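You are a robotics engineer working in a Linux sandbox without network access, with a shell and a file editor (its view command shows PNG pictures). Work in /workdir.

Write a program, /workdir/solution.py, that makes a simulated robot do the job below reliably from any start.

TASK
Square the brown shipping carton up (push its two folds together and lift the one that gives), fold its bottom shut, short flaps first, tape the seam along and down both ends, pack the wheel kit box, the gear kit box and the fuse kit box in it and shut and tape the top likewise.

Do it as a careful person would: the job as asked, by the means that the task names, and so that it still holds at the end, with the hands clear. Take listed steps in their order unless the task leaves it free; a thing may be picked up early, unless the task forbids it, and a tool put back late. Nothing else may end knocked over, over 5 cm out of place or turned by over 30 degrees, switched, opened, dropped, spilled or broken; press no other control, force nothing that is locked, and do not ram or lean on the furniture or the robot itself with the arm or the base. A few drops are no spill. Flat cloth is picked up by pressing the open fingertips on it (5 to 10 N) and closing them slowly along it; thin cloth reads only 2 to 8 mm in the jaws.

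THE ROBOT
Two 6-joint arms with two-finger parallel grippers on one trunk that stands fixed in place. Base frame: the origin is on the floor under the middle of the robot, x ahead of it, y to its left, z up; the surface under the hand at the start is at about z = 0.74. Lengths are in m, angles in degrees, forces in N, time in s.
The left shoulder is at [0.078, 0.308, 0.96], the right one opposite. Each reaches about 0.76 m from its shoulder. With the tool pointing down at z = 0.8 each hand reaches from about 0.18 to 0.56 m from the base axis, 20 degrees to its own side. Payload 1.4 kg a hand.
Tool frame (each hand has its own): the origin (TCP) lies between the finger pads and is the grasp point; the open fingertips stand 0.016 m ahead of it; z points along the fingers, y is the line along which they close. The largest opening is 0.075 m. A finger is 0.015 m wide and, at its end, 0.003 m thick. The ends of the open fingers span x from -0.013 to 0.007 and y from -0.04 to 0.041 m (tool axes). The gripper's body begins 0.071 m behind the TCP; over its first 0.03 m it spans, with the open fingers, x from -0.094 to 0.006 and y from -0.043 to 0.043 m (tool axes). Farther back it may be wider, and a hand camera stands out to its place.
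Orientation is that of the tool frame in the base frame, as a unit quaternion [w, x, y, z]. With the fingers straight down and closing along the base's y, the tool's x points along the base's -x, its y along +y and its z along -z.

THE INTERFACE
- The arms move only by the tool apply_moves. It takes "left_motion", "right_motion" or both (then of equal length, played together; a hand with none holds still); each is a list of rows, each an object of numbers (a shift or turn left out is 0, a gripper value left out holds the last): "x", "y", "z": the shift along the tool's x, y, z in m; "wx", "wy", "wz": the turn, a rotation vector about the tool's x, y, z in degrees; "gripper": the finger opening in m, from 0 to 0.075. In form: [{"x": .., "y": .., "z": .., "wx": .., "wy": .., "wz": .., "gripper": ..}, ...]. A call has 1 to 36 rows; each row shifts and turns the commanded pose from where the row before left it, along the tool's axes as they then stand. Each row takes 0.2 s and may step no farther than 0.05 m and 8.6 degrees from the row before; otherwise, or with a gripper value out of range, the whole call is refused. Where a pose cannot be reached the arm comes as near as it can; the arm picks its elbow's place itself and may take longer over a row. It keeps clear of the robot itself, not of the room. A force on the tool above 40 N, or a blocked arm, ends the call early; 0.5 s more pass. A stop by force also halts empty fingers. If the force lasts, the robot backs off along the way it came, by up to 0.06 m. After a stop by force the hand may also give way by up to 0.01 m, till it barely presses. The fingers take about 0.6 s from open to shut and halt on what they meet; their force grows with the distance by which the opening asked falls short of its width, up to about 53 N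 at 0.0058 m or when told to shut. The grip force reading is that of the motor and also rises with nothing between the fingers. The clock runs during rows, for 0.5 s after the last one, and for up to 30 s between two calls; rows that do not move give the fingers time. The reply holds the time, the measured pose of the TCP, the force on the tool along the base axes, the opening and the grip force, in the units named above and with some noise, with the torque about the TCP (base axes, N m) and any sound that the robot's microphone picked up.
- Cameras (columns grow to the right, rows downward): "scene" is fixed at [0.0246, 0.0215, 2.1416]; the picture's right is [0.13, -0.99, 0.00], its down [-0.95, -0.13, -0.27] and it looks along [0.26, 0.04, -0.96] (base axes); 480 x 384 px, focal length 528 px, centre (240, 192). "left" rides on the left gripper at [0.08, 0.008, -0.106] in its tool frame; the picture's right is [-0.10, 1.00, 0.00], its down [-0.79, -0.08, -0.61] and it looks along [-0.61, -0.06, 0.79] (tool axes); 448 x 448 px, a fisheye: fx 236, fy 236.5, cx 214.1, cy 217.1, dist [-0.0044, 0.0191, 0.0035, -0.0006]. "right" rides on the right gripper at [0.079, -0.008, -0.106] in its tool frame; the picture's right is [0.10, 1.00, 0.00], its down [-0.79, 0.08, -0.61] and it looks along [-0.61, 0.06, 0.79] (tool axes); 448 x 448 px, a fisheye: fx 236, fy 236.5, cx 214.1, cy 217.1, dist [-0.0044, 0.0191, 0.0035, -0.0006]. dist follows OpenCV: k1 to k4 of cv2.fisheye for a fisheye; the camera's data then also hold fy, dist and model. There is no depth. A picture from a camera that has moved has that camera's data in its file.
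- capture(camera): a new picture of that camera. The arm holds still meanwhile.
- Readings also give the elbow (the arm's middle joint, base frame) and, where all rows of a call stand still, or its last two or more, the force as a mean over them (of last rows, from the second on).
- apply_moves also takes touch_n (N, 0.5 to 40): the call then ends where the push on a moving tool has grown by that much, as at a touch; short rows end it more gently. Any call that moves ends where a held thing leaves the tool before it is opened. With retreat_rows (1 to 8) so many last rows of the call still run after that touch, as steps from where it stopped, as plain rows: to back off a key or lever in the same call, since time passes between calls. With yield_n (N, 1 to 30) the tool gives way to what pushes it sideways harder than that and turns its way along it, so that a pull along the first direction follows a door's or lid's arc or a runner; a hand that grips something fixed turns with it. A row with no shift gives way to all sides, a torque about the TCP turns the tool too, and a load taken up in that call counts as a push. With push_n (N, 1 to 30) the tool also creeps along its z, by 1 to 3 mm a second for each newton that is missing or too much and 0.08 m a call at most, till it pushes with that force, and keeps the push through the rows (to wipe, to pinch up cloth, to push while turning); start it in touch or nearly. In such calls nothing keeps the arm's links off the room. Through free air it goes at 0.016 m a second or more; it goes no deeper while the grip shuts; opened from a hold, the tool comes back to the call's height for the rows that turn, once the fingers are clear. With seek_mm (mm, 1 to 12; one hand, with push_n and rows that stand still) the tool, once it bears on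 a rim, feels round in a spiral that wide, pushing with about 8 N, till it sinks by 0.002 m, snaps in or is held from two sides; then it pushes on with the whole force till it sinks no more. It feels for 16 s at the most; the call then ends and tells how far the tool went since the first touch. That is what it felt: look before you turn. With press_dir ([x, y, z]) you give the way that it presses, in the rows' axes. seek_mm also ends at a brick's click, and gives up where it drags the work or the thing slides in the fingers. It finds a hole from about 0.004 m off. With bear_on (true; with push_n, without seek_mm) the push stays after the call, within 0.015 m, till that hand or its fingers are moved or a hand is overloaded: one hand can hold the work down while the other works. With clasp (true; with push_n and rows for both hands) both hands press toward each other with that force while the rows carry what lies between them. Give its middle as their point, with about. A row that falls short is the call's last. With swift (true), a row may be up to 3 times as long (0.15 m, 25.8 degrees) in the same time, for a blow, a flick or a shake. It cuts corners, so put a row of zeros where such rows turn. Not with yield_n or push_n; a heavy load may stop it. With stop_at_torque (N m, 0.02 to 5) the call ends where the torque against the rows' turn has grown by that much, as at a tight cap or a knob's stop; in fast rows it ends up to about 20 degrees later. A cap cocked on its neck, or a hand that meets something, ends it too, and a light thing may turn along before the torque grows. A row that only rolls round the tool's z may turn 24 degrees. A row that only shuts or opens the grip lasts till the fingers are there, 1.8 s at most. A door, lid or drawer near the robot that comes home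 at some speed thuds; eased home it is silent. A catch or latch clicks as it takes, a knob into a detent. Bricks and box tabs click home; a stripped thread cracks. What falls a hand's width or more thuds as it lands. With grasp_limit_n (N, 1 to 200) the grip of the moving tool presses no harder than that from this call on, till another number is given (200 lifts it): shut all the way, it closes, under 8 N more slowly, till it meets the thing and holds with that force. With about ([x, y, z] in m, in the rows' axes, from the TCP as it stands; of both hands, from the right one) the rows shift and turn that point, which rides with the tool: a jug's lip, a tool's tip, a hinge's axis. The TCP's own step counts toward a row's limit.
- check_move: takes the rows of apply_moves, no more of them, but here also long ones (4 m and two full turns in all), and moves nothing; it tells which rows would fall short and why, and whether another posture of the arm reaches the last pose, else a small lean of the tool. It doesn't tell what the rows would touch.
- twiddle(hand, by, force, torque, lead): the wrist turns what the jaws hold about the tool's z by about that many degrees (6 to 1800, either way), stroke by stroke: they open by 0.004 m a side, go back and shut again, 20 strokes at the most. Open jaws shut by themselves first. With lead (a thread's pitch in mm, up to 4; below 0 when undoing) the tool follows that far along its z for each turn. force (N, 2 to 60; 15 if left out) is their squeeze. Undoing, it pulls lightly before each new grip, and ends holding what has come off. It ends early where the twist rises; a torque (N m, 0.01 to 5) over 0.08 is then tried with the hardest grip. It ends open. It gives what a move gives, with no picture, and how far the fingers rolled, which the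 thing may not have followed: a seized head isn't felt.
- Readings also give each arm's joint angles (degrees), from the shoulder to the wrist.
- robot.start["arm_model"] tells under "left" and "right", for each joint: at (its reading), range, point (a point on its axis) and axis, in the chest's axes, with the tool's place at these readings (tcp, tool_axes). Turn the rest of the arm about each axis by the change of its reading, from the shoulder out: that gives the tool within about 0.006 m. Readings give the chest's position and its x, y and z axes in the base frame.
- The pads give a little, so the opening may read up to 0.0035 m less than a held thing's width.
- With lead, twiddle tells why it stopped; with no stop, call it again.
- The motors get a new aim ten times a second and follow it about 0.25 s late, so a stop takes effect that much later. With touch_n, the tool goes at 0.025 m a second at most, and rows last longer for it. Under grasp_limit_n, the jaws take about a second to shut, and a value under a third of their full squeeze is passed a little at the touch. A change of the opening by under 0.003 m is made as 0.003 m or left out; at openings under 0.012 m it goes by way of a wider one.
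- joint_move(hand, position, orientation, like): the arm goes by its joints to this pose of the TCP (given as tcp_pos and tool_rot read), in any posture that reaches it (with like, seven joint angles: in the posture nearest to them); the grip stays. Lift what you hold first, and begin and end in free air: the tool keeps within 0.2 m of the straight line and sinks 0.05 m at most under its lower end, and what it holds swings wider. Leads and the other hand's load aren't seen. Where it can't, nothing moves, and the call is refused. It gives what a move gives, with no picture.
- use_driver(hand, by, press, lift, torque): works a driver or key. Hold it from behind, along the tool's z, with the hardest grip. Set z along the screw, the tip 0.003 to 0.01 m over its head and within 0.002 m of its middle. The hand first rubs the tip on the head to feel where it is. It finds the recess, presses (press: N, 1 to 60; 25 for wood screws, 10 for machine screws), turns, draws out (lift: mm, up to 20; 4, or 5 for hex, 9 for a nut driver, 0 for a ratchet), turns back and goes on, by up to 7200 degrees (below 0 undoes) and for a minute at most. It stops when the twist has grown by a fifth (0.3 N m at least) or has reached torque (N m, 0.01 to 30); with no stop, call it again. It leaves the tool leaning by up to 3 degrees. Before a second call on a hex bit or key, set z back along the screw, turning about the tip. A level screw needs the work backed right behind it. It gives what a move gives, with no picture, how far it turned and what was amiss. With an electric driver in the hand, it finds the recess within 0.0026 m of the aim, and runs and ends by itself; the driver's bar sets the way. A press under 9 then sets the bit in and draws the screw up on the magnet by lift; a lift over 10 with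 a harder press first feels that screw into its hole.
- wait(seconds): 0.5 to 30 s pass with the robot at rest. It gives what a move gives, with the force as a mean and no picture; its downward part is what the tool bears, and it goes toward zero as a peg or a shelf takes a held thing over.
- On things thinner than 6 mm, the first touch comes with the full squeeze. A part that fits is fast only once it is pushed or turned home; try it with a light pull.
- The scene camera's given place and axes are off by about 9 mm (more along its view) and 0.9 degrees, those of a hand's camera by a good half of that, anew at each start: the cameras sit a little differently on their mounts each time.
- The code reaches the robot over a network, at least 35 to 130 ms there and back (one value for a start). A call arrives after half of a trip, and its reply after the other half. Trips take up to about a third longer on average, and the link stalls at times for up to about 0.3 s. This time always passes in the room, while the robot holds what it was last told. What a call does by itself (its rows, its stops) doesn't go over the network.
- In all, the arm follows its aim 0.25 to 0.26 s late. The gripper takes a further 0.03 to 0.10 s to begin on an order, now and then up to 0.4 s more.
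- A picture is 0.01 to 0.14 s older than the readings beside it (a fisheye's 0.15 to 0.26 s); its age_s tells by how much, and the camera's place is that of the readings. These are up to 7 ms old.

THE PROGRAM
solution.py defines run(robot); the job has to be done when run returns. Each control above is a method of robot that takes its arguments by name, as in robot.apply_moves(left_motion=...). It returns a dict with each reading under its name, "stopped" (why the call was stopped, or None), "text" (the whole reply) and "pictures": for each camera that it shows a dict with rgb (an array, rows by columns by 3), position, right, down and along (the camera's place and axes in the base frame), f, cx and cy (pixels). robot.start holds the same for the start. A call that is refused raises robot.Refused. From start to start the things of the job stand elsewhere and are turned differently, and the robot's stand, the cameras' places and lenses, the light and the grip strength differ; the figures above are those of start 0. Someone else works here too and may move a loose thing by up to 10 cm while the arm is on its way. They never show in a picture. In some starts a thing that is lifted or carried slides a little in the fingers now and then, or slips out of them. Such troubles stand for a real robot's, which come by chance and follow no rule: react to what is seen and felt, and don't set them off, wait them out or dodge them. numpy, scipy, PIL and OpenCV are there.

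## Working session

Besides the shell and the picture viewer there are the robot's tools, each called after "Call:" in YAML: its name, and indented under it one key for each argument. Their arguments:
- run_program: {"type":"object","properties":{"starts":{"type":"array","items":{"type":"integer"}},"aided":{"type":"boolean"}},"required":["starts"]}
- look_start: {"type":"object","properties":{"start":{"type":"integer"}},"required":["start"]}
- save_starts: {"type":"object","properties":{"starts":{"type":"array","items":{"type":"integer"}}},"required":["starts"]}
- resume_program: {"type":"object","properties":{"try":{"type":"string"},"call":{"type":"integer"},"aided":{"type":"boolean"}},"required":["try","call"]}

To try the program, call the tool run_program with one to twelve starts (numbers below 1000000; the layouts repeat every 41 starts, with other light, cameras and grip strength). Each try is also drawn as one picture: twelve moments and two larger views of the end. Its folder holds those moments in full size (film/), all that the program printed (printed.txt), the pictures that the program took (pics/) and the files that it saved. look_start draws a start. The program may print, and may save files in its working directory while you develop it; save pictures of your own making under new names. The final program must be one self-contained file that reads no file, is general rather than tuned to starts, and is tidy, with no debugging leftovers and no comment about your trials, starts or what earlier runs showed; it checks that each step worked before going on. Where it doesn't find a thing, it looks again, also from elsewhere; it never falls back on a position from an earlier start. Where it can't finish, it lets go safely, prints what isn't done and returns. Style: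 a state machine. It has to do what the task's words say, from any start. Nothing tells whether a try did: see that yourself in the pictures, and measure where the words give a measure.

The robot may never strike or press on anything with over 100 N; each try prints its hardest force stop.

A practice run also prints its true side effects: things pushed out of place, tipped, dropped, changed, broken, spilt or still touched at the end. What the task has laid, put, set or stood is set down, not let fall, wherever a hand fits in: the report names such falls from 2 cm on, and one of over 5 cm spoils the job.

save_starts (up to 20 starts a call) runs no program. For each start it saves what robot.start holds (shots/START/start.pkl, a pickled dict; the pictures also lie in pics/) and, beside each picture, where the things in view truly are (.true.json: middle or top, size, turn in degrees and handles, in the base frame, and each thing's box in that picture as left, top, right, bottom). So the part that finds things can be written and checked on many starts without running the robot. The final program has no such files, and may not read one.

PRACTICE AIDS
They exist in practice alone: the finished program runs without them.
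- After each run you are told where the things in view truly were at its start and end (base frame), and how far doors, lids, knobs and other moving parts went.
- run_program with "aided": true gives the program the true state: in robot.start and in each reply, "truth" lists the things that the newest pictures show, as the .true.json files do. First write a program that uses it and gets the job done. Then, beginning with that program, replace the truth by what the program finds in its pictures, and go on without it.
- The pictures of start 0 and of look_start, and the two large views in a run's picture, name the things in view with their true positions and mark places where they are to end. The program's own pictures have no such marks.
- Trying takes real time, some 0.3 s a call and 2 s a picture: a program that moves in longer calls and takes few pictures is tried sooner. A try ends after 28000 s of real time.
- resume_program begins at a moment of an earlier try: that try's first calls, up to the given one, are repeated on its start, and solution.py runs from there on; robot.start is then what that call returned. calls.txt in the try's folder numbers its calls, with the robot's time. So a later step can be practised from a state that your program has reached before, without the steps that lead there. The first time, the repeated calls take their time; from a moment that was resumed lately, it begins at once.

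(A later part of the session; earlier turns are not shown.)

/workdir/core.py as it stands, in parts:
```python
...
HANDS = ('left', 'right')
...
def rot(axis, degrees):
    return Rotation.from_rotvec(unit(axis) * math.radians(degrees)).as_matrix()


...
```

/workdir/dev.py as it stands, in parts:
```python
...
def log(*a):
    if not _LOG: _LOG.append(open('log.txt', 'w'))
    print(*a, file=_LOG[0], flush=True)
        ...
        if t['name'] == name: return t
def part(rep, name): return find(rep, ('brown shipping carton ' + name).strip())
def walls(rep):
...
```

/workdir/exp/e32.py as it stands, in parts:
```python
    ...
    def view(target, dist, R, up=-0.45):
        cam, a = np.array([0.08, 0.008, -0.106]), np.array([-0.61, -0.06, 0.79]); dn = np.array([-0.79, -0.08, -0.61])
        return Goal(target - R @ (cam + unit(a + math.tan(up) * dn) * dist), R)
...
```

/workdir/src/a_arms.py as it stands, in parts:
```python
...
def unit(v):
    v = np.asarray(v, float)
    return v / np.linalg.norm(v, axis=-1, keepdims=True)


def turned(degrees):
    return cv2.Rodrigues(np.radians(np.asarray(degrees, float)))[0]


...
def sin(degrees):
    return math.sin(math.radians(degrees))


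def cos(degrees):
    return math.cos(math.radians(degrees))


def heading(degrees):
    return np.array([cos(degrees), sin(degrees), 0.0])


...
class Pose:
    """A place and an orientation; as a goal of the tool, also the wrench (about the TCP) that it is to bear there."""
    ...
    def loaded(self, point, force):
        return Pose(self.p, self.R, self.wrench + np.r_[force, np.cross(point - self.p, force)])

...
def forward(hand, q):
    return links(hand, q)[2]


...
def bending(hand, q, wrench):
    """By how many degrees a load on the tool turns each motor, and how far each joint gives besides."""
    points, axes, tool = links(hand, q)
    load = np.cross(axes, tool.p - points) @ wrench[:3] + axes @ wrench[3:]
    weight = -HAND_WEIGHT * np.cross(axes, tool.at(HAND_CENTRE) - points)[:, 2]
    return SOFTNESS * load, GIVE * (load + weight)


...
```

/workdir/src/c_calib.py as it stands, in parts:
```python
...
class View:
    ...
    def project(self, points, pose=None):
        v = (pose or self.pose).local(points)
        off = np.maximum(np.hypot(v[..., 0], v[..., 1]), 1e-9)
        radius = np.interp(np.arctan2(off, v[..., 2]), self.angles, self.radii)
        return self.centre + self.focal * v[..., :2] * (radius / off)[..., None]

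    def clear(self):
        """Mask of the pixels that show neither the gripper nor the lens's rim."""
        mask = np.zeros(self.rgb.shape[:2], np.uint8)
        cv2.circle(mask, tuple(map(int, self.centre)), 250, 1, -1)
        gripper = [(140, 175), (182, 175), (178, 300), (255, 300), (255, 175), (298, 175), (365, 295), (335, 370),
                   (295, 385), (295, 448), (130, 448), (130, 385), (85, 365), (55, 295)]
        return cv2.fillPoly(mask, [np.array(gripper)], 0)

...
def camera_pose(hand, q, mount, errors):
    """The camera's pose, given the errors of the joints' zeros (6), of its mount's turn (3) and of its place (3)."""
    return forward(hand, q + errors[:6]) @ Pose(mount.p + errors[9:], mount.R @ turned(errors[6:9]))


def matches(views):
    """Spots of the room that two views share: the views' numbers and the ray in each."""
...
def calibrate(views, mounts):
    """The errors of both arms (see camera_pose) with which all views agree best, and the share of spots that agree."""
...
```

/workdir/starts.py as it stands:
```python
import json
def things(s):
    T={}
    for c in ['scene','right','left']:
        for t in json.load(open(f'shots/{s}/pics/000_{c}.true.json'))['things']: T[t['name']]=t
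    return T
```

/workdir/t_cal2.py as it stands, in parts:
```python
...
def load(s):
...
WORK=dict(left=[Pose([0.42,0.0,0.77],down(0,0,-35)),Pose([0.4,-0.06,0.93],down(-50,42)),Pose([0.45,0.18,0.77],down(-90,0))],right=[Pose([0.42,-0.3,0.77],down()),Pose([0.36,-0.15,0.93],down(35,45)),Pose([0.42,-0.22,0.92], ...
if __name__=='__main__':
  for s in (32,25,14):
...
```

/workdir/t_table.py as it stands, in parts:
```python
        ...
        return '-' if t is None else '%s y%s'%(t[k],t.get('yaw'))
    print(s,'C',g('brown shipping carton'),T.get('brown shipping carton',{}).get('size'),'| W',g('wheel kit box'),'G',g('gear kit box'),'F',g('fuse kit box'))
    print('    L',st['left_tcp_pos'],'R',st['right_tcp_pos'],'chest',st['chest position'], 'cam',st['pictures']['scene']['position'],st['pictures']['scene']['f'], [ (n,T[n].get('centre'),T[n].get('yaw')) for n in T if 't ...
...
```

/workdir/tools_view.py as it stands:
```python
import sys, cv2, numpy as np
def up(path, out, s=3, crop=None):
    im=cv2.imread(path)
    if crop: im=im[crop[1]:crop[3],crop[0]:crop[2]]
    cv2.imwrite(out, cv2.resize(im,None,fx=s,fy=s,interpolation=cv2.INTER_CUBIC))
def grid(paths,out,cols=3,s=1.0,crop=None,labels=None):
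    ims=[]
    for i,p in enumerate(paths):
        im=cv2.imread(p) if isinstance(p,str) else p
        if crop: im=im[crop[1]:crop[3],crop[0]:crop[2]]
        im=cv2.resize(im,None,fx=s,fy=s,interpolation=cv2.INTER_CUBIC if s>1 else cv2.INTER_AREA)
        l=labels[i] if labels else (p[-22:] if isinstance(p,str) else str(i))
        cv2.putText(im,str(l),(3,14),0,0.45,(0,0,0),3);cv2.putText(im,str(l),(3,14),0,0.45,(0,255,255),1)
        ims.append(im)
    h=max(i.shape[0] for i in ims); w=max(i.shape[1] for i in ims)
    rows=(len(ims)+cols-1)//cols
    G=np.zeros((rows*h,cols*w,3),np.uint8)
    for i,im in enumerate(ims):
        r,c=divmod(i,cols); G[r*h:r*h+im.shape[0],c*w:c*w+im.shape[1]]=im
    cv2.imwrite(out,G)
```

```bash
cd /workdir; cut -c1-170 runs/019_start32/log.txt | sed 's/ T\[[^]]*\]//' | head -90
```

```text
t4.2 l p[0.4202 0.0232 0.8122] e[-4.8 9.0 -0.9] er[1.8 -0.0 -0.5] F[-6.8 3.2 0.6] g0.0000/38 q[25, 45, 88, 32, 60, 28] 
t4.2 r p[0.4193 -0.4284 0.8194] e[-5.7 5.8 3.4] er[0.7 0.2 -0.5] F[-6.3 2.7 -0.5] g0.0000/38 q[-17, 40, 87, 52, 92, -16] 
t6.6 l p[0.4189 0.0183 0.7534] e[6.6 -0.8 27.4] er[-1.8 -0.5 -0.0] F[-1.8 4.5 10.0] g0.0000/38 q[25, 53, 88, 25, 61, 30] 
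t6.6 r p[0.4214 -0.4298 0.7549] e[4.2 -0.0 14.3] er[-0.2 -0.8 -0.2] F[-2.0 0.6 7.2] g0.0000/38 q[-17, 48, 90, 42, 92, -17] 
t9.4 l p[0.4187 0.0166 0.7537] e[5.4 14.8 18.7] er[1.0 0.6 1.3] F[-5.3 8.0 10.4] g0.0000/38 q[26, 53, 88, 25, 60, 30] 
t9.4 r p[0.4264 -0.3791 0.7552] e[10.2 -39.1 8.4] er[-8.0 -1.8 0.0] F[4.5 -7.8 5.6] g0.0000/37 q[-10, 46, 93, 40, 94, -10] 
t11.1 l p[0.4200 0.0136 0.7541] e[4.8 31.2 4.7] er[4.2 1.4 2.5] F[-7.0 13.5 8.8] g0.0000/37 q[26, 53, 88, 24, 60, 30] 
t11.1 r p[0.4221 -0.3639 0.7669] e[-0.6 -21.9 -11.7] er[-4.4 0.3 -0.1] F[1.5 -5.8 -3.8] g0.0000/38 q[-9, 45, 93, 43, 91, -9] 
       Bb=0.0 Bt=0.0 Bw=178.0 C [0.421, -0.103, 0.745] y-89.0 t2 Fb=0.0 Ft=0.0 Lb=0.0 Lt=0.0 Lw=2.0
t12.4 l p[0.4196 0.0124 0.7546] e[5.5 46.6 -5.2] er[7.2 2.2 3.7] F[-4.3 16.1 7.0] g0.0000/37 q[26, 53, 88, 24, 60, 30] 
t12.4 r p[0.4220 -0.3626 0.7682] e[2.5 -39.3 -10.4] er[-7.8 -0.5 -0.3] F[4.8 -9.2 -3.0] g0.0000/38 q[-8, 45, 93, 43, 91, -9] 
       Bb=0.0 Bt=0.0 Bw=178.0 C [0.421, -0.103, 0.745] y-89.0 t2 Fb=0.0 Ft=0.0 Lb=0.0 Lt=0.0 Lw=2.0
t13.7 l p[0.4196 0.0110 0.7549] e[7.6 61.4 -15.7] er[10.1 2.8 5.0] F[-4.0 19.6 6.5] g0.0000/37 q[26, 53, 88, 24, 60, 30] 
t13.7 r p[0.4222 -0.3612 0.7685] e[6.4 -56.5 -10.9] er[-11.2 -1.4 -0.1] F[1.5 -13.4 -2.9] g0.0000/37 q[-8, 44, 93, 43, 90, -9] 
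       Bb=0.0 Bt=0.0 Bw=178.0 C [0.421, -0.103, 0.745] y-89.0 t2 Fb=0.0 Ft=0.0 Lb=0.0 Lt=0.0 Lw=2.0
t15.0 l p[0.4154 0.0055 0.7554] e[6.4 71.6 -26.6] er[13.1 3.2 5.6] F[-7.8 22.8 6.5] g0.0000/37 q[27, 53, 88, 24, 60, 30] 
t15.0 r p[0.4229 -0.3640 0.7697] e[11.4 -77.6 -11.3] er[-15.9 -2.6 0.2] F[3.4 -17.0 -1.7] g0.0000/37 q[-8, 44, 93, 43, 92, -9] 
       Bb=0.0 Bt=-0.0 Bw=172.9 C [0.42, -0.108, 0.742] y-89.0 t0 Fb=0.0 Ft=0.0 Lb=0.0 Lt=0.0 Lw=7.1
t17.8 l p[0.4166 0.0101 0.7536] e[1.7 8.2 15.8] er[1.4 0.9 0.5] F[-0.4 4.0 7.7] g0.0000/38 q[25, 54, 89, 22, 57, 30] 
t17.8 r p[0.4227 -0.3570 0.8401] e[-0.9 -37.3 -11.8] er[-7.7 0.4 0.2] F[-0.9 -8.1 -1.9] g0.0000/38 q[-8, 37, 88, 56, 89, -8] 
       Bb=0.0 Bt=-0.0 Bw=172.3 C [0.42, -0.106, 0.762] y-88.0 t11 Fb=0.0 Ft=0.0 Lb=0.0 Lt=0.0 Lw=7.7
t21.2 l p[0.4167 0.0143 0.7496] e[1.9 2.2 22.0] er[-1.8 1.2 -0.7] F[-0.9 5.4 8.2] g0.0000/37 q[20, 57, 97, 4, 40, 32] 
t21.2 r p[0.4279 -0.1818 0.8812] e[3.2 -11.2 4.8] er[-1.9 -1.2 -0.0] F[2.5 -2.4 1.9] g0.0000/37 q[9, 33, 86, 56, 71, 9] 
       Bb=0.0 Bt=0.0 Bw=70.1 C [0.432, -0.107, 0.745] y-89.0 t1 Fb=0.5 Ft=0.1 Lb=0.0 Lt=0.0 Lw=109.9 Rb=-0.0 Rt=-0.0 Rw=109.9
t23.9 l p[0.4166 0.0106 0.7527] e[1.6 10.1 14.0] er[-2.7 2.5 1.5] F[-2.0 8.2 6.7] g0.0000/38 q[24, 54, 90, 19, 54, 31] 
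t23.9 r p[0.4253 -0.3232 0.8533] e[1.9 4.0 10.2] er[0.6 -0.8 -0.7] F[0.1 0.1 3.0] g0.0000/38 q[-7, 36, 87, 58, 82, -6] 
       Bb=0.0 Bt=0.0 Bw=129.7 C [0.431, -0.109, 0.742] y-90.0 t0 Fb=0.5 Ft=0.1 Lb=0.0 Lt=0.0 Lw=50.3 Rb=-0.0
t25.1 r p[0.4274 -0.3738 0.8675] e[4.0 3.4 4.4] er[-0.2 -1.6 -1.4] F[-7.2 1.7 0.0] g0.0000/38 q[-13, 36, 83, 62, 83, -12] 
t27.2 r p[0.4239 -0.3886 0.8761] e[-1.1 2.1 0.1] er[-6.2 -0.3 0.2] F[-9.4 5.4 -0.3] g0.0495/0 q[-26, 54, 61, 87, 53, -34] 
   >> ['right hand out of reach, approached as far as the arm can: row 7 (row 7: joint 4 at its end (1 is at the shoulder); short by 0.003 m and 4.0 degrees)']
       Bb=0.0 Bt=0.0 Bw=132.8 C [0.431, -0.109, 0.742] y-90.0 t0 Fb=0.5 Ft=0.1 Lb=0.0 Lt=0.0 Lw=47.2 Rb=-0.0
t28.7 r p[0.4167 -0.3489 0.8477] e[-8.3 -8.2 -8.3] er[-4.8 1.7 0.2] F[6.1 -6.3 0.6] g0.0495/0 q[-22, 51, 73, 76, 51, -29] 
t32.1 l p[0.4168 0.0145 0.7493] e[2.0 2.4 21.7] er[-2.4 1.0 -0.8] F[-0.6 7.1 7.1] g0.0000/38 q[20, 57, 97, 3, 39, 32] 
t32.1 r p[0.4219 -0.1592 0.8606] e[-1.3 -12.3 -18.7] er[-4.4 0.6 -0.3] F[3.0 -5.9 3.5] g0.0495/0 q[9, 36, 90, 51, 63, 10] 
       Bb=0.0 Bt=0.0 Bw=45.0 C [0.433, -0.121, 0.749] y-89.0 t4 Fb=0.5 Ft=0.1 Lb=0.0 Lt=0.0 Lw=135.0 Rb=-0.0 Rt=-0.0 Rw=135.0
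t33.8 l p[0.4258 0.0596 0.7906] e[0.8 1.5 -18.6] er[2.3 0.1 0.9] F[3.8 0.2 -5.9] g0.0000/38 q[15, 48, 100, 13, 40, 25] 
t35.8 l p[0.3794 0.1869 0.9524] e[4.4 -8.1 -7.6] er[-1.9 -0.1 0.4] F[0.7 -0.3 -2.9] g0.0000/38 q[8, 20, 90, 67, 68, 9] 
       Bb=0.0 Bt=0.0 Bw=51.8 C [0.43, -0.098, 0.742] y-89.0 t0 Fb=0.4 Ft=0.1 Lb=-0.0 Lw=128.2 Rb=-0.0 Rt=-0.0 Rw=128.2
t38.9 r p[0.4324 -0.0434 0.8559] e[10.1 5.5 40.1] er[4.7 -1.4 -0.3] F[-5.2 -9.3 20.8] g0.0495/0 q[26, 44, 74, 52, 73, 28] 
       Bb=0.0 Bt=0.0 Bw=45.0 C [0.439, -0.015, 0.742] y-89.0 t0 Fb=0.4 Ft=0.1 Lb=-0.0 Lw=135.0 Rb=-0.0 Rt=-0.0 Rw=135.0
t42.9 r p[0.4221 -0.2237 0.8832] e[-2.3 8.5 -11.6] er[-3.4 0.8 -1.2] F[-3.3 0.7 -0.9] g0.0498/0 q[-4, 36, 88, 59, 51, -4] 
       Bb=0.0 Bt=0.0 Bw=73.3 C [0.437, -0.125, 0.742] y-90.0 t0 Fb=0.4 Ft=0.1 Lb=-0.0 Lw=106.7 Rb=-0.0 Rt=-0.0 Rw=106.7
t45.2 r p[0.4250 -0.2794 0.9443] e[0.6 12.8 -10.5] er[-4.4 -0.5 -0.6] F[-5.9 2.9 -0.9] g0.0495/0 q[-12, 36, 74, 79, 52, -14] 
       Bb=0.0 Bt=0.0 Bw=89.7 C [0.437, -0.125, 0.742] y-90.0 t0 Lb=-0.0 Lw=90.3 Rb=-0.0 Rt=-0.0 Rw=90.3
```

```bash
cd /workdir; cut -c1-170 runs/020_start32/log.txt | sed 's/ T\[[^]]*\]//' | head -60; echo; cut -c1-170 runs/029_start32/log.txt | sed 's/ T\[[^]]*\]//' | head -60
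```

```text
t50.6 l p[0.3999 0.0548 0.9289] e[-0.1 4.9 6.1] er[0.9 -0.2 -0.6] F[1.1 0.9 3.2] g0.0000/37 q[29, 1, 138, -21, 77, 16] 
t50.6 r p[0.3974 -0.3026 0.9163] e[-2.6 -2.7 -6.5] er[-0.3 3.0 -0.4] F[4.8 -2.1 -0.1] g0.0000/40 q[-22, 0, 135, 9, 37, -22] 
t52.0 l p[0.4013 0.0265 0.8264] e[1.3 6.6 3.6] er[1.5 0.4 -0.8] F[1.8 -0.6 2.2] g0.0000/38 q[34, 25, 141, -47, 81, 17] 
t52.0 r p[0.3936 -0.2743 0.8239] e[-6.4 -4.4 1.1] er[0.4 1.7 0.8] F[-0.6 -2.4 2.9] g0.0000/40 q[-17, 17, 148, -26, 38, -16] 
t54.0 l p[0.3987 -0.0034 0.8384] e[5.5 23.2 -3.9] er[3.0 -0.4 1.8] F[-4.3 8.9 3.0] g0.0000/37 q[37, 26, 139, -50, 82, 19] 
t54.0 r p[0.3980 -0.2490 0.8267] e[10.7 -20.3 1.6] er[-2.7 -1.9 -2.5] F[-0.4 -6.8 3.6] g0.0000/40 q[-12, 17, 150, -35, 40, -11] 
       Bb=0.0 Bt=0.0 Bw=90.8 C [0.44, -0.124, 0.742] y-90.0 t0 Fb=0.4 Ft=0.1 Lb=-0.0 Lt=1.1 Lw=89.2 Rb=-0.0 Rt=-0.0
       [0.44, -0.124, 0.742] back[0.441, -0.126, 0.895] left[0.44, -0.014, 0.819]
t55.5 l p[0.4012 -0.0047 0.8657] e[5.0 22.2 -22.0] er[5.2 -1.1 2.9] F[-1.9 3.9 -5.0] g0.0000/37 q[36, 19, 131, -28, 80, 22] 
t55.5 r p[0.4015 -0.2491 0.8623] e[10.2 -20.6 -8.2] er[-2.9 -2.0 -2.8] F[0.3 -4.9 -5.2] g0.0000/40 q[-11, 9, 140, -8, 43, -11] 
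       Bb=0.0 Bt=0.0 Bw=94.2 C [0.425, -0.123, 0.766] y-89.0 t10 Fb=0.4 Ft=0.1 Lb=-0.0 Lt=1.1 Lw=85.8 Rb=-0.0 Rt=-0.0
       [0.425, -0.123, 0.766] back[0.45, -0.127, 0.918] left[0.436, -0.013, 0.838]
t57.4 l p[0.4050 -0.0055 0.9155] e[5.0 19.3 -12.0] er[4.7 -2.4 1.9] F[-4.3 5.7 -2.2] g0.0000/37 q[32, 18, 110, 8, 70, 28] 
t57.4 r p[0.4078 -0.2495 0.9133] e[10.8 -21.2 -3.0] er[-3.1 -3.6 -2.0] F[-4.6 -3.4 -0.6] g0.0000/40 q[-10, 12, 116, 32, 47, -11] 
       Bb=0.0 Bt=0.0 Bw=97.4 C [0.389, -0.121, 0.816] y-87.0 t34 Fb=0.4 Ft=0.1 Lb=-0.0 Lt=1.1 Lw=82.6 Rb=-0.0 Rw=82.6
       [0.389, -0.121, 0.816] back[0.474, -0.13, 0.944] left[0.427, -0.014, 0.875] right[0.437, -0.237, 0.885]
t59.6 l p[0.4063 -0.0054 0.9473] e[1.5 16.8 -2.5] er[4.3 -3.2 0.6] F[-9.2 6.8 -1.6] g0.0000/38 q[28, 31, 81, 45, 58, 32] 
t59.6 r p[0.4140 -0.2487 0.9387] e[8.3 -20.5 -6.6] er[-2.9 -4.3 -0.1] F[-7.1 -2.8 -2.4] g0.0000/41 q[-8, 30, 84, 70, 50, -11] 
       Bb=0.0 Bt=0.0 Bw=97.4 C [0.335, -0.125, 0.882] y-84.0 t77 Fb=0.4 Ft=0.1 Lb=-0.0 Lt=1.0 Lw=82.6 Rb=-0.0 Rt=-0.0 Rw=82.6
       [0.335, -0.125, 0.882] back[0.485, -0.127, 0.916] left[0.398, -0.015, 0.899] right[0.422, -0.237, 0.9]
t61.4 l p[0.4078 -0.0046 0.9458] e[0.0 16.3 -2.2] er[4.4 -1.9 -0.0] F[-10.6 5.9 -2.8] g0.0000/38 q[26, 45, 60, 67, 51, 31] 
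t61.4 r p[0.4125 -0.2476 0.9391] e[1.1 -19.4 -6.7] er[-2.6 -5.6 0.3] F[-9.1 -2.3 -2.6] g0.0000/40 q[-7, 41, 70, 86, 52, -9] 
       Bb=0.0 Bt=0.0 Bw=97.4 C [0.332, -0.123, 0.886] y-84.0 t81 Fb=0.4 Ft=0.1 Lb=-0.0 Lt=1.0 Lw=82.6 Rb=-0.0 Rt=-0.0 Rw=82.6
       [0.332, -0.123, 0.886] back[0.483, -0.127, 0.911] left[0.396, -0.014, 0.899] right[0.419, -0.237, 0.899]
t63.1 l p[0.4107 -0.0049 0.9220] e[2.2 15.6 10.8] er[3.7 -1.9 0.2] F[1.1 3.7 2.7] g0.0000/37 q[26, 46, 64, 62, 51, 31] 
t63.1 r p[0.4176 -0.2480 0.9149] e[6.1 -19.3 6.1] er[-2.7 -5.7 -0.0] F[0.7 -4.3 3.2] g0.0000/40 q[-7, 43, 72, 81, 52, -9] 
       Bb=0.0 Bt=0.0 Bw=99.5 C [0.336, -0.122, 0.865] y-83.0 t82 Fb=0.4 Ft=2.2 Lb=-0.0 Lt=1.0 Lw=80.5 Rb=-0.0 Rt=-0.0 Rw=80.5
       [0.336, -0.122, 0.865] back[0.488, -0.129, 0.886] left[0.399, -0.015, 0.876] right[0.425, -0.237, 0.875]
t65.4 l p[0.4100 0.0284 0.9005] e[-1.2 -1.5 -0.4] er[0.2 0.8 -0.2] F[8.8 -3.3 -0.2] g0.0000/38 q[22, 42, 75, 56, 51, 28] 
t65.4 r p[0.4124 -0.2789 0.8989] e[1.2 1.0 -2.0] er[0.5 -1.4 -0.8] F[6.0 -0.4 0.2] g0.0000/40 q[-11, 43, 75, 79, 54, -13] 
       Bb=0.0 Bt=0.0 Bw=99.9 C [0.332, -0.124, 0.866] y-82.0 t90 Fb=0.5 Ft=1.4 Lb=-0.0 Lt=1.0 Lw=80.1 Rb=-0.0 Rt=-0.0 Rw=80.1
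       [0.332, -0.124, 0.866] back[0.486, -0.128, 0.866] left[0.394, -0.015, 0.866] right[0.425, -0.236, 0.866]

       Bb=-0.1 Bt=0.5 Bw=93.0 C [0.328, -0.134, 0.866] y-83.0 t90 Fb=-1.5 Ft=0.7 Lb=37.0 Lt=1.0 Lw=87.0 Rb=43.5 Rt=-0.0 Rw=87.0
   t91.8 [125.1, 128.0]
   t94.2 [64.6, 67.4]
   t96.5 [125.7, 129.1]
   t98.8 [68.4, 71.6]
   t101.1 [129.0, 130.5]
   t103.4 [71.6, 74.5]
   t105.8 [130.6, 132.2]
   t116.5 [133.0, 133.5]
   t118.8 [80.1, 80.5]
   t121.2 [132.5, 132.9]
   t151.9 [136.2, 135.4]
   t154.3 [82.3, 81.8]
   t165.0 [82.3, 81.8]
t169.7 l p[0.3809 -0.0404 0.8867] e[0.0 -24.7 14.9] er[-7.9 -2.5 -3.2] F[-5.8 3.4 0.3] g0.0545/0 q[50, 42, 68, 56, 90, -35] 
t169.7 r p[0.4111 -0.2171 0.9000] e[1.6 22.5 32.6] er[6.3 -1.0 0.1] F[-4.8 7.8 11.6] g0.0551/0 q[1, 12, 114, 45, 48, -96] 
   t169.7 [166.4, 136.6]
t170.9 l p[0.3784 -0.0351 0.8804] e[0.5 -45.0 5.8] er[-9.8 -3.0 -2.7] F[5.7 -13.7 1.5] g0.0545/0 q[50, 41, 72, 54, 91, -34] 
t170.9 r p[0.4113 -0.2169 0.9016] e[-5.5 44.4 31.4] er[10.8 0.6 1.5] F[-5.7 14.6 8.9] g0.0551/0 q[-1, 14, 113, 46, 44, -99] 
   t170.9 [168.2, 131.9]
t172.1 l p[0.3798 -0.0367 0.8830] e[6.2 -68.3 9.2] er[-14.3 -5.0 -2.9] F[5.2 -18.9 2.5] g0.0545/0 q[50, 39, 75, 51, 90, -34] 
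t172.1 r p[0.4111 -0.2188 0.9023] e[-9.7 60.7 32.4] er[13.9 1.5 2.3] F[-5.3 19.1 7.4] g0.0551/0 q[-2, 14, 112, 48, 43, -100] 
   t172.1 [165.3, 130.6]
   t175.8 [97.0, 82.7]
t180.2 l p[0.3822 -0.0491 0.8937] e[5.2 -38.5 40.8] er[-9.3 -4.4 -2.4] F[2.3 -8.9 7.6] g0.0545/0 q[43, 23, 104, 15, 70, -36] 
t180.2 r p[0.4074 -0.2229 0.8848] e[5.7 15.7 7.5] er[5.2 -0.8 2.3] F[2.2 2.9 2.0] g0.0551/0 q[16, 11, 115, 40, 82, -82] 
   t180.2 [138.8, 166.3]
t181.5 l p[0.3829 -0.0468 0.8952] e[7.2 -57.5 41.9] er[-12.5 -5.5 -3.4] F[3.8 -16.6 3.4] g0.0548/0 q[43, 21, 107, 11, 69, -36] 
t181.5 r p[0.4088 -0.2243 0.8849] e[2.0 37.1 3.7] er[7.6 -0.1 2.5] F[-1.0 12.4 0.8] g0.0551/0 q[15, 11, 115, 40, 81, -82] 
   t181.5 [136.1, 164.9]
t182.6 l p[0.3853 -0.0431 0.8999] e[13.9 -73.5 51.3] er[-15.6 -7.6 -4.2] F[2.7 -19.2 3.4] g0.0548/1 q[42, 20, 109, 9, 68, -36] 
t182.6 r p[0.4116 -0.2257 0.8849] e[3.3 54.3 2.7] er[11.7 -0.1 2.7] F[1.2 18.0 0.0] g0.0551/0 q[13, 11, 115, 39, 78, -82] 
   t182.6 [134.0, 162.4]
   t186.1 [105.4, 105.4]
t187.8 l p[0.3782 0.0021 1.0096] e[-6.2 4.0 -10.7] er[1.2 1.3 -0.2] F[-0.6 -0.4 -4.1] g0.0545/0 q[40, 16, 83, 51, 73, -40] 
t187.8 r p[0.4173 -0.2669 1.0206] e[-0.4 -4.4 0.4] er[-0.9 -0.9 -0.0] F[-6.8 2.4 -4.8] g0.0551/0 q[-5, 10, 86, 77, 54, -105] 
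       Bb=-0.5 Bt=1.4 Bw=92.7 C [0.326, -0.152, 0.866] y-83.0 t90 Fb=-1.4 Ft=-0.1 Lb=105.4 Lt=1.0 Lw=87.3 Rb=105.4 Rt=-0.0 Rw=87.3
```

```bash
cd /workdir
python3 -c "
from tools_view import *
import pickle
ims=[];L=[]
for s in (32,25,14):
    D=pickle.load(open('runs/044_start%s/data.pkl'%s,'rb'))
    for k in (1,4,16,19):
        ims.append(D[k]['pic']['rgb'][:300,:,::-1].copy()); L.append('%d %d'%(s,k))
grid(ims,'v/a.png',4,0.9,None,L)"
```

```text
(no output)
```

View /workdir/v/a.png

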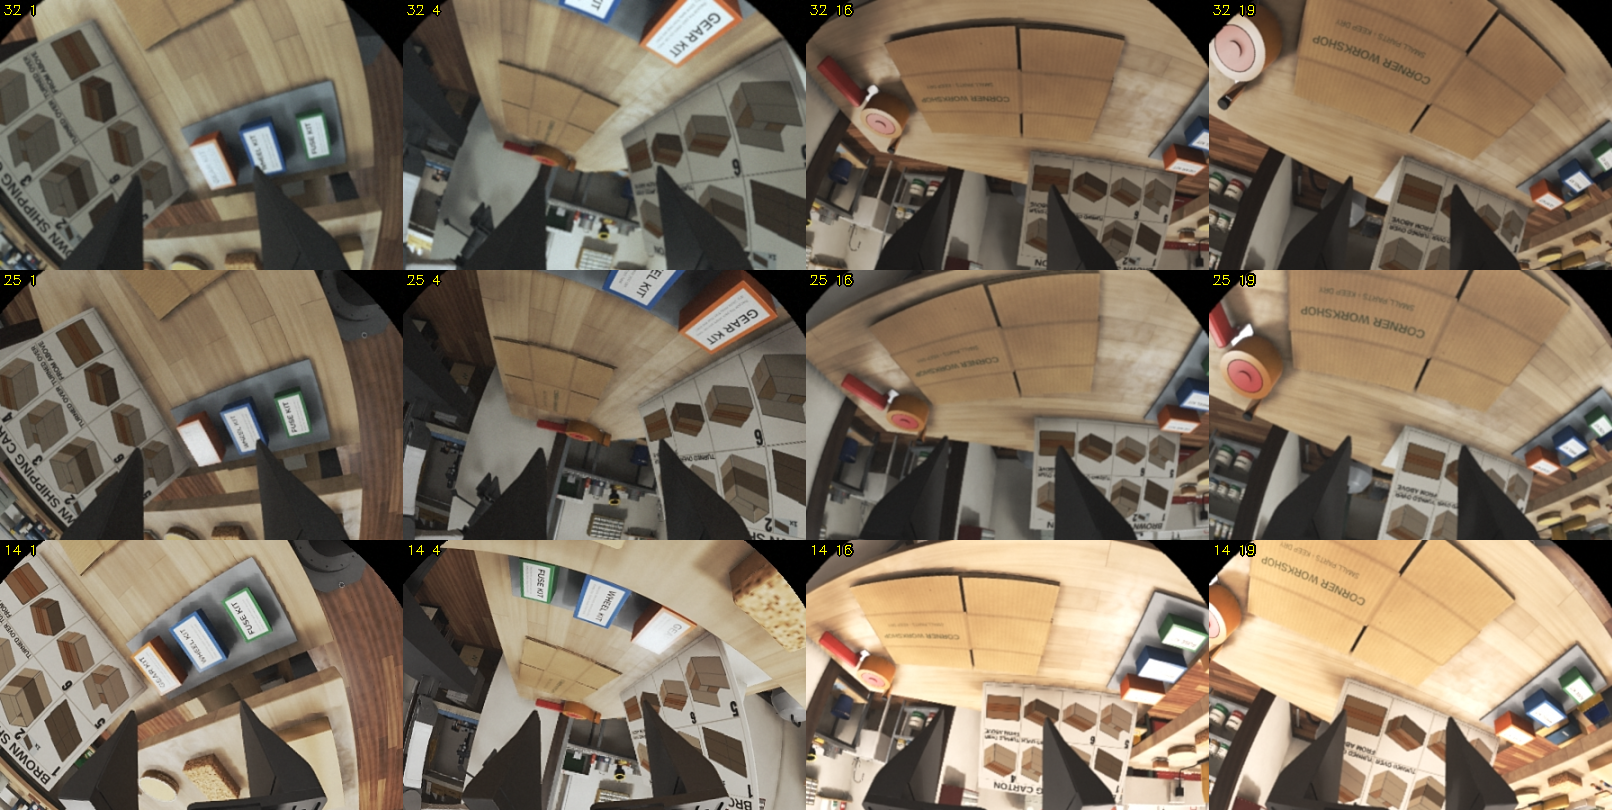

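```bash
cd /workdir; python3 - <<'E'
from tools_view import *
import pickle
ims=[];L=[]
for s,k,c in ((32,1,(160,70,360,200)),(25,4,(180,0,380,130)),(14,4,(100,0,300,130)),(32,16,(0,30,200,160)),(25,19,(0,10,200,140)),(14,16,(0,60,200,190))):
    D=pickle.load(open('runs/044_start%s/data.pkl'%s,'rb'))
    ims.append(D[k]['pic']['rgb'][c[1]:c[3],c[0]:c[2],::-1].copy()); L.append('%d %d'%(s,k))
grid(ims,'v/a.png',3,2.6,None,L)
E
```

```text
(no output)
```

View /workdir/v/a.png

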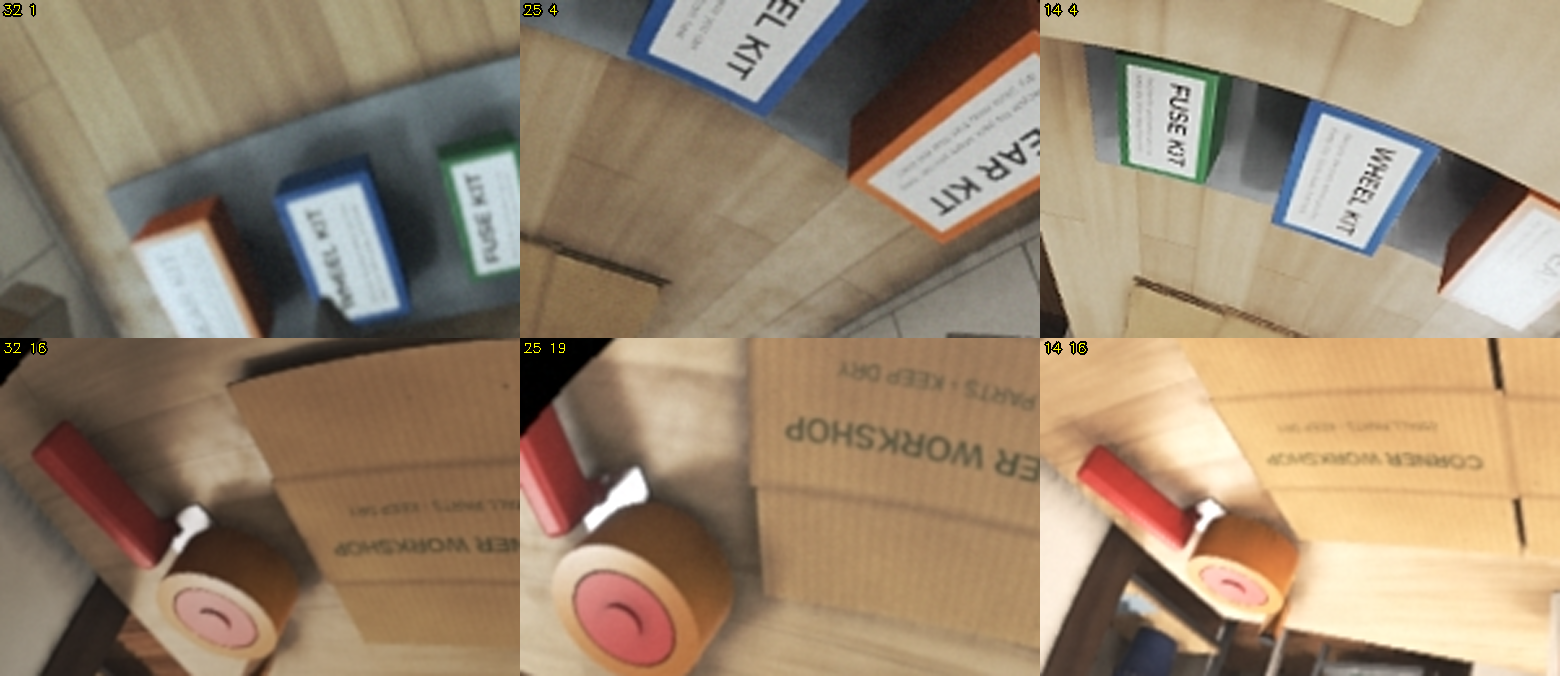

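```bash
cd /workdir; cat > t_edge.py <<'E'
import pickle, sys, time, functools
exec(open('t_cal2.py').read().split("if __name__")[0])
WAYS=12
def edge_maps(view):
    light=np.log(view.rgb.astype(np.float32)+12)
    image=light@np.array([[1/3,1,0],[1/3,-1,1],[1/3,0,-1]],np.float32)
    y,x=np.mgrid[-9:10,-9:10]; maps=[]
    for way in np.arange(WAYS)*180/WAYS:
        along,across=x*cos(way)+y*sin(way),y*cos(way)-x*sin(way)
        bell=np.exp(-along**2/(2*3.5**2)-across**2/2)
        odd,even=bell*across,bell*(across**2-(bell*across**2).sum()/bell.sum())
        maps.append(np.sqrt(sum((cv2.filter2D(image,-1,2*k/np.abs(k).sum())**2).sum(2) for k in (odd,even))))
    maps=np.array(maps)
    return maps/(0.04+1.3*cv2.GaussianBlur(maps.max(0),(0,0),3))*view.clear()
def support(view,points,dirs):
    a=view.project(points); d=view.project(points+1e-4*dirs)-a
    way=np.round(np.arctan2(d[...,1],d[...,0])*WAYS/np.pi)%WAYS
    return ndimage.map_coordinates(view.maps,[way,a[...,1],a[...,0]],order=1)
def rect(l,w,z,n=10):
    t=(np.arange(n)+.5)/n-.5
    P=[(l*a,s*w/2,z) for s in(-1,1) for a in t]+[(s*l/2,w*a,z) for s in(-1,1) for a in t]
    return np.array(P),np.array([X]*2*n+[Y]*2*n)
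if __name__=='__main__':
    V,M=load(25); ims=[]
    for v in (V[0],V[3],V[15],V[18]):
        t=time.time(); m=edge_maps(v); ims.append(cv2.cvtColor(np.clip(m.max(0)[:300]*220,0,255).astype(np.uint8),cv2.COLOR_GRAY2BGR)); print(time.time()-t,m.max(),m[:,50:170,100:300].mean())
    from tools_view import grid
    grid(ims,'v/a.png',2,1.6)
E
python3 t_edge.py
```

```text
0.6424074172973633 1.5756661 0.27052692
0.6103870868682861 1.6181461 0.2530619
0.6181795597076416 1.5016882 0.21385436
0.6356253623962402 1.5169533 0.22518444
```

View /workdir/v/a.png

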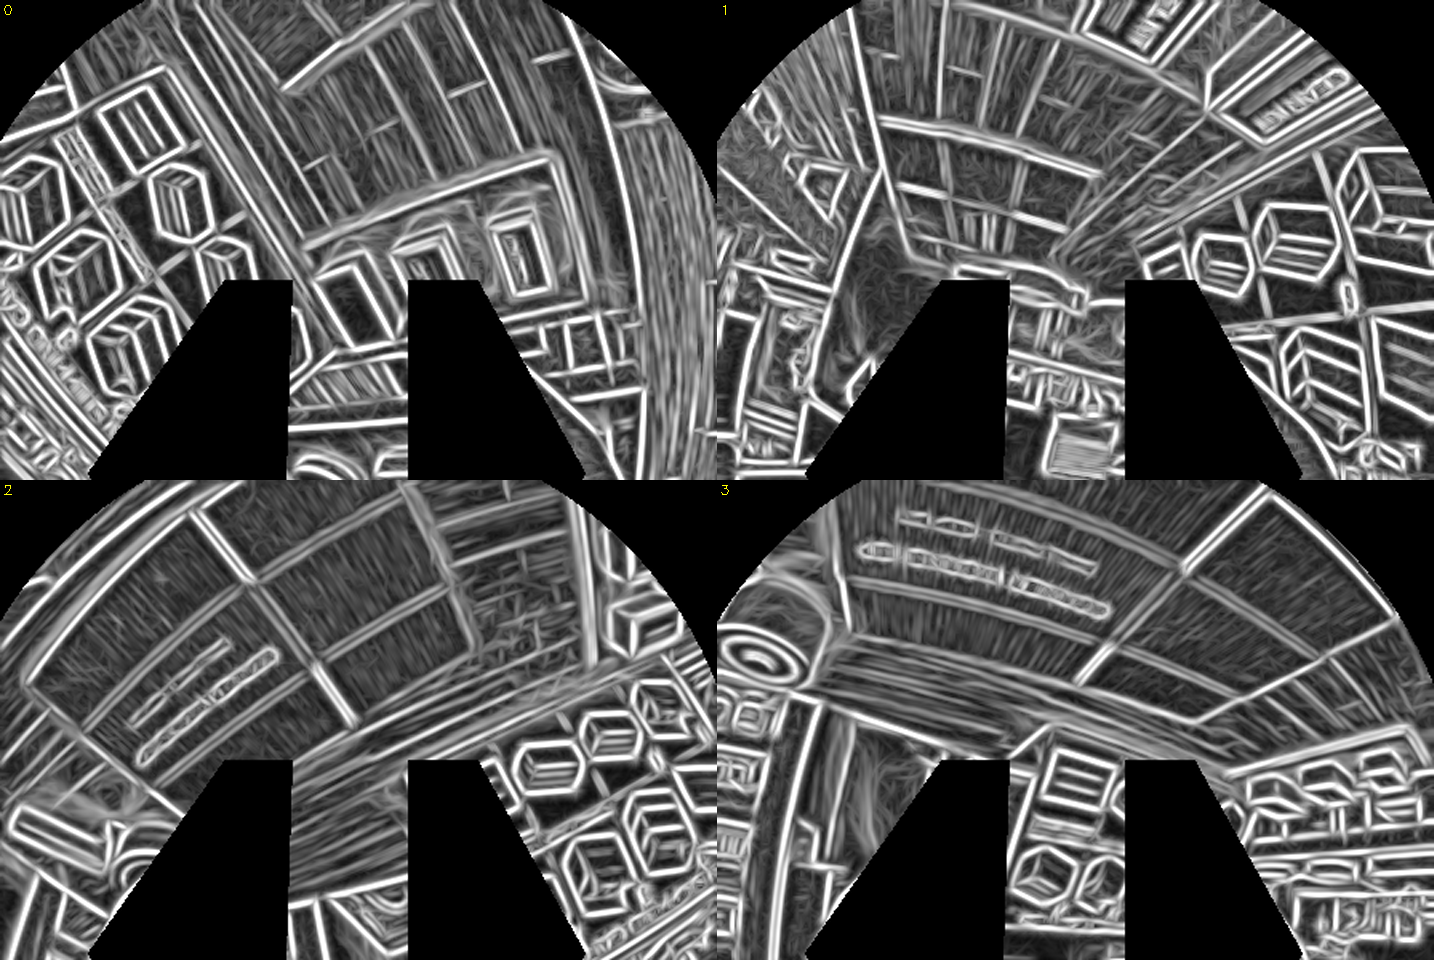

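```bash
cd /workdir; cat > t_gauge.py <<'E'
exec(open('t_edge.py').read().split("if __name__")[0])
import starts, os
def segs(S,step=0.008):
    P=[];D=[]
    for a,b in S:
        a,b=np.array(a,float),np.array(b,float); n=max(2,int(np.linalg.norm(b-a)/step)); t=(np.arange(n)+.5)/n
        P.append(a+t[:,None]*(b-a)); D.append(np.tile(unit(b-a),(n,1)))
    return np.vstack(P),np.vstack(D)
def fit(V,shape,p,yaw,extra=()):
    def sc(x):
        P,D=shape(*x[4:]); R=rot(Z,yaw+x[3]*0.5); return -np.mean([support(v,p+x[:3]/1000+P@R.T,D@R.T).mean() for v in V])
    x0=np.r_[0,0,0,0,extra]
    best=min((np.r_[a,b,c,0,extra] for a in range(-15,16,3) for b in range(-15,16,3) for c in (-9,-6,-3,0,3)),key=sc)
    r=optimize.minimize(sc,best,method='Powell',options=dict(xtol=0.05,ftol=1e-4)); return r.x*np.r_[1,1,1,.5,np.ones(len(extra))],-r.fun
def flat(k=0): return segs([((-.185,y,0),(.185,y,0)) for y in(-.05,.05)]+[((.035,-.125,0),(.035,.125,0))],0.015)
MAPS={}
def report(s,V,M,E):
    for k,v in enumerate(V):
        v.pose=camera_pose(v.hand,v.q,M[v.hand],E[v.hand]); key=(s,v.hand,v.rgb[100,100:130].tobytes())
        if key not in MAPS: MAPS[key]=edge_maps(v)
        v.maps=MAPS[key]
    T=starts.things(s); L=[v for v in V if v.hand=='left']; Rr=[v for v in V if v.hand=='right']
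    t=T['wheel kit box']; x,sc=fit(L,lambda a,b:rect(t['size'][0]-a/1000,t['size'][1]-b/1000,0,6),np.array(t['centre'])+t['size'][2]/2*Z,t['yaw'],(10,10)); out='wheel %s'%x.round(1)
    t=T['brown shipping carton']; c=np.array(t['centre'])+0.075*heading(t['yaw']); c[2]=0.752
    for S in (L,Rr): x,sc=fit(S,flat,c,t['yaw']+180); out+=' flat %s'%x.round(1)
    print(s,out,flush=True)
if __name__=='__main__':
  for s in (32,25,14):
    V,M=load(s); E,_=calibrate(V,M); report(s,V,M,E)
E
time python3 t_gauge.py
```

```text
Traceback (most recent call last):
  File "/workdir/t_gauge.py", line 1, in <module>
    exec(open('t_edge.py').read().split("if __name__")[0])
    ~~~~^^^^^^^^^^^^^^^^^^^^^^^^^^^^^^^^^^^^^^^^^^^^^^^^^^
  File "<string>", line 2
    exec(open('t_cal2.py').read().split("
                                        ^
SyntaxError: unterminated string literal (detected at line 2)

real	0m0.037s
user	0m0.033s
sys	0m0.004s
```

```bash
cd /workdir; sed -i 's/split("if __name__")\[0\]/rsplit("\\nif __name__",1)[0]/' t_edge.py t_gauge.py; time python3 t_gauge.py
```

```text
32 wheel [-2.3 -2.6 -2.2 -0.6  9.1  9.4] flat [-8.  -6.8 -8.3 -1. ] flat [-6.6 -3.4 -6.8 -0.5]
25 wheel [ 7.8  0.2 -7.6 -0.7  8.5  7.1] flat [ 2.9 -7.4 -9.6 -0.4] flat [  5.6   2.3 -12.2  -0.3]
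14 wheel [-10.1   7.7  -5.7   1.1   9.8  12.7] flat [-1.   0.7 -9.1  1.9] flat [  1.3   4.8 -11.1   1.6]
real	1m10.620s
user	1m19.429s
sys	0m1.475s
```

```bash
cd /workdir; cat > t_hist.py <<'E'
exec(open('t_gauge.py').read().rsplit("\nif __name__",1)[0])
for s in (32,25,14):
  for give in (0.07,0.0):
    GIVE[:3]=give
    V,M=load(s); E,sh=calibrate(V,M); i,j,a,b=matches(V)
    P=[camera_pose(v.hand,v.q,M[v.hand],E[v.hand]) for v in V]; sl=calibrate.slack
    R=np.array([turned(k[:3])@p.R for k,p in zip(sl,P)]); p=np.array([q.p+k[3:] for k,q in zip(sl,P)])
    u,v,base=np.einsum('nij,nj->ni',R[i],a),np.einsum('nij,nj->ni',R[j],b),p[j]-p[i]; n=np.cross(u,v); nn=(n*n).sum(1)
    t=(np.cross(base,v)*n).sum(1)/nn; Q=p[i]+t[:,None]*u; miss=np.abs((base*n).sum(1))/np.sqrt(nn)
    g=(nn>0.06)&(miss<0.0015)&(t>0)&(t<0.7); h,e=np.histogram(Q[g,2],np.arange(0.72,0.77,0.002))
    print(s,give,len(i),g.sum(),h,'slack',sl[:,:3].std().round(3),*[E[k][:6].round(1) for k in HANDS],*[(E[k][9:]*1000).round() for k in HANDS])
E
python3 t_hist.py
```

```text
32 0.07 18686 6220 [  0   0   0   4   5  12  22  58  92 118  86  80 123 522 929 235  57  12
  12  13  27  24  29  23  43] slack 0.208 [ 0.4  0.1 -0.3  0.1  0.4  4.1] [-0.6  0.2  0.   0.8 -0.8 -1.4] [-4. -3.  6.] [11. -2. -5.]
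32 0.0 18686 6216 [  0   0   0   4   4  11  22  52  92 116  89  79 113 446 996 255  60  16
  11  14  27  18  32  22  42] slack 0.216 [ 0.4  0.4 -0.1  0.1  0.5  4.1] [-0.6  0.5  0.2  0.8 -0.8 -1.4] [-4. -3.  6.] [11. -2. -5.]
25 0.07 16958 5107 [  0   3   4   5  16  25  49  90  98  64  48  94 137 392 690 189  29  17
   3   7   8  22  29  24  50] slack 0.212 [-0.4 -0.   0.1 -1.5 -0.3  2.1] [-0.4  0.4 -0.7 -0.8 -1.   1.9] [-3. -2.  9.] [-3. -2.  1.]
25 0.0 16958 5105 [  1   2   5   4  14  25  42  88 103  67  50  83 134 340 731 208  36  17
   5   6   7  20  29  24  45] slack 0.223 [-0.4  0.3  0.3 -1.5 -0.3  2.1] [-0.4  0.7 -0.5 -0.8 -1.   1.9] [-3. -2.  9.] [-3. -2.  2.]
14 0.07 15387 4303 [  2   2   2   6  10  33  56 122 114  75  79 114 198 348 166  50  17  13
  18  22  24  14  34  87  93] slack 0.193 [-1.2  0.6 -0.1  2.5 -0.3 -2.2] [ 2.   0.3 -0.3 -0.7  2.2  0.1] [ 0.  4. -5.] [ 6.  2. -9.]
14 0.0 15387 4302 [  2   2   2   4  11  28  49 114 130  73  81 102 178 351 197  51  17  14
  16  18  26  17  26  83  88] slack 0.203 [-1.2  1.   0.   2.5 -0.2 -2.2] [ 2.   0.6 -0.1 -0.7  2.2  0.1] [ 0.  4. -5.] [ 6.  2. -9.]
```

```bash
cd /workdir; cat > t_hist.py <<'E'
exec(open('t_gauge.py').read().rsplit("\nif __name__",1)[0])
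for s in (32,14):
  for fs,dc in ((1,0),(0.995,0),(1.005,0),(1,0.5),(1,-0.5)):
    V,M=load(s)
    for v in V: v.focal=v.focal*fs; v.centre=v.centre+dc
    E,sh=calibrate(V,M); i,j,a,b=matches(V)
    P=[camera_pose(v.hand,v.q,M[v.hand],E[v.hand]) for v in V]; sl=calibrate.slack
    R=np.array([turned(k[:3])@p.R for k,p in zip(sl,P)]); p=np.array([q.p+k[3:] for k,q in zip(sl,P)])
    u,v,base=np.einsum('nij,nj->ni',R[i],a),np.einsum('nij,nj->ni',R[j],b),p[j]-p[i]; n=np.cross(u,v); nn=(n*n).sum(1)
    t=(np.cross(base,v)*n).sum(1)/nn; Q=p[i]+t[:,None]*u; miss=(base*n).sum(1)/np.sqrt((np.cross(base,u)**2+np.cross(base,v)**2).sum(1))
    g=(nn>0.06)&(abs(miss)<0.003)&(t>0)&(t<0.7)&(abs(Q[:,2]-0.748)<0.005)
    print(s,fs,dc,'cost %.0f'%np.log(1+(miss/0.002)**2).sum(),'top %.4f'%np.median(Q[g,2]),'slack',sl[:,:3].std().round(3),(1000*sl[:,3:].std()).round(2),*[E[k][:6].round(1) for k in HANDS],*[(E[k][9:]*1000).round() for k in HANDS],*[(E[k][6:9]).round(1) for k in HANDS],flush=True)
E
python3 t_hist.py
```

```text
32 1 0 cost 47926 top 0.7484 slack 0.208 0.42 [ 0.4  0.1 -0.3  0.1  0.4  4.1] [-0.6  0.2  0.   0.8 -0.8 -1.4] [-4. -3.  6.] [11. -2. -5.] [-0.1 -0.  -0.1] [-0.3 -0.1 -0.1]
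32 0.995 0 cost 48061 top 0.7486 slack 0.218 0.42 [ 0.4  0.1 -0.4  0.2  0.4  4.1] [-0.7  0.3  0.   0.8 -0.7 -1.4] [-5. -3.  6.] [10. -2. -5.] [-0.1 -0.  -0.1] [-0.3 -0.1 -0.1]
32 1.005 0 cost 47936 top 0.7482 slack 0.206 0.45 [ 0.4  0.  -0.2  0.   0.4  4.1] [-0.6  0.2  0.   0.8 -0.8 -1.4] [-3. -3.  6.] [11. -2. -5.] [-0.1  0.  -0.1] [-0.2 -0.1 -0.1]
32 1 0.5 cost 47948 top 0.7484 slack 0.21 0.42 [ 0.4  0.1 -0.3  0.1  0.4  4.2] [-0.6  0.3  0.   0.8 -0.8 -1.4] [-4. -3.  6.] [11. -2. -5.] [-0.2  0.  -0. ] [-0.4 -0.1 -0.1]
32 1 -0.5 cost 47891 top 0.7484 slack 0.207 0.42 [ 0.4  0.1 -0.3  0.1  0.4  4. ] [-0.6  0.2  0.   0.8 -0.8 -1.3] [-4. -3.  6.] [11. -2. -5.] [-0.  -0.1 -0.1] [-0.2 -0.2 -0.1]
14 1 0 cost 45853 top 0.7470 slack 0.193 0.39 [-1.2  0.6 -0.1  2.5 -0.3 -2.2] [ 2.   0.3 -0.3 -0.7  2.2  0.1] [ 0.  4. -5.] [ 6.  2. -9.] [ 0.2 -0.1 -0.1] [0.2 0.3 0.1]
14 0.995 0 cost 45997 top 0.7474 slack 0.202 0.41 [-1.2  0.6 -0.1  2.5 -0.3 -2.2] [ 2.   0.3 -0.3 -0.6  2.2  0.1] [-1.  4. -5.] [ 6.  2. -9.] [ 0.1 -0.1 -0.1] [0.1 0.3 0.2]
14 1.005 0 cost 45812 top 0.7466 slack 0.19 0.39 [-1.2  0.7 -0.1  2.4 -0.3 -2.2] [ 2.   0.3 -0.3 -0.7  2.1  0.1] [ 1.  4. -5.] [ 7.  2. -9.] [ 0.2 -0.1 -0.1] [0.2 0.3 0.1]
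14 1 0.5 cost 45859 top 0.7471 slack 0.195 0.39 [-1.2  0.6 -0.1  2.4 -0.3 -2.1] [ 2.   0.3 -0.3 -0.7  2.2  0. ] [-0.  5. -5.] [ 6.  2. -9.] [ 0.1 -0.  -0.1] [0.1 0.3 0.2]
14 1 -0.5 cost 46005 top 0.7470 slack 0.191 0.38 [-1.2  0.6 -0.2  2.5 -0.3 -2.3] [ 2.   0.3 -0.3 -0.7  2.1  0.2] [ 0.  4. -5.] [ 6.  2. -9.] [ 0.3 -0.2 -0.2] [0.3 0.2 0.1]
```

```bash
cd /workdir; cat > t_hist.py <<'E'
exec(open('t_gauge.py').read().rsplit("\nif __name__",1)[0])
V,M=load(32); E,sh=calibrate(V,M)
for h,q in (('right',[-17,48,90,42,92,-17]),('left',[25,53,88,25,61,30])):
    q=np.array(q,float); P=forward(h,q); w=Pose(P.p,P.R).loaded(P.at(TIP),6*Z).wrench
    T=forward(h,q+E[h][:6]+bending(h,q,w)[1]); print(h,(T.at(TIP)-P.at(TIP))*1000)
E
python3 t_hist.py; ls runs | head -20 | tr '\n' ' '; cat runs/001_start4/log.txt 2>/dev/null | head
```

```text
right [-7.1722088  -0.56822246 -2.52088633]
left [-2.00718606 -4.63604112  0.4471495 ]
004_start4 005_start4 006_start4 007_start4 008_start4 009_start4 010_start4 011_start4 012_start4 013_start32 014_start32 015_start32 016_start32 017_start32 018_start32 019_start32 020_start32 021_start32 022_start32 023_start32 
```

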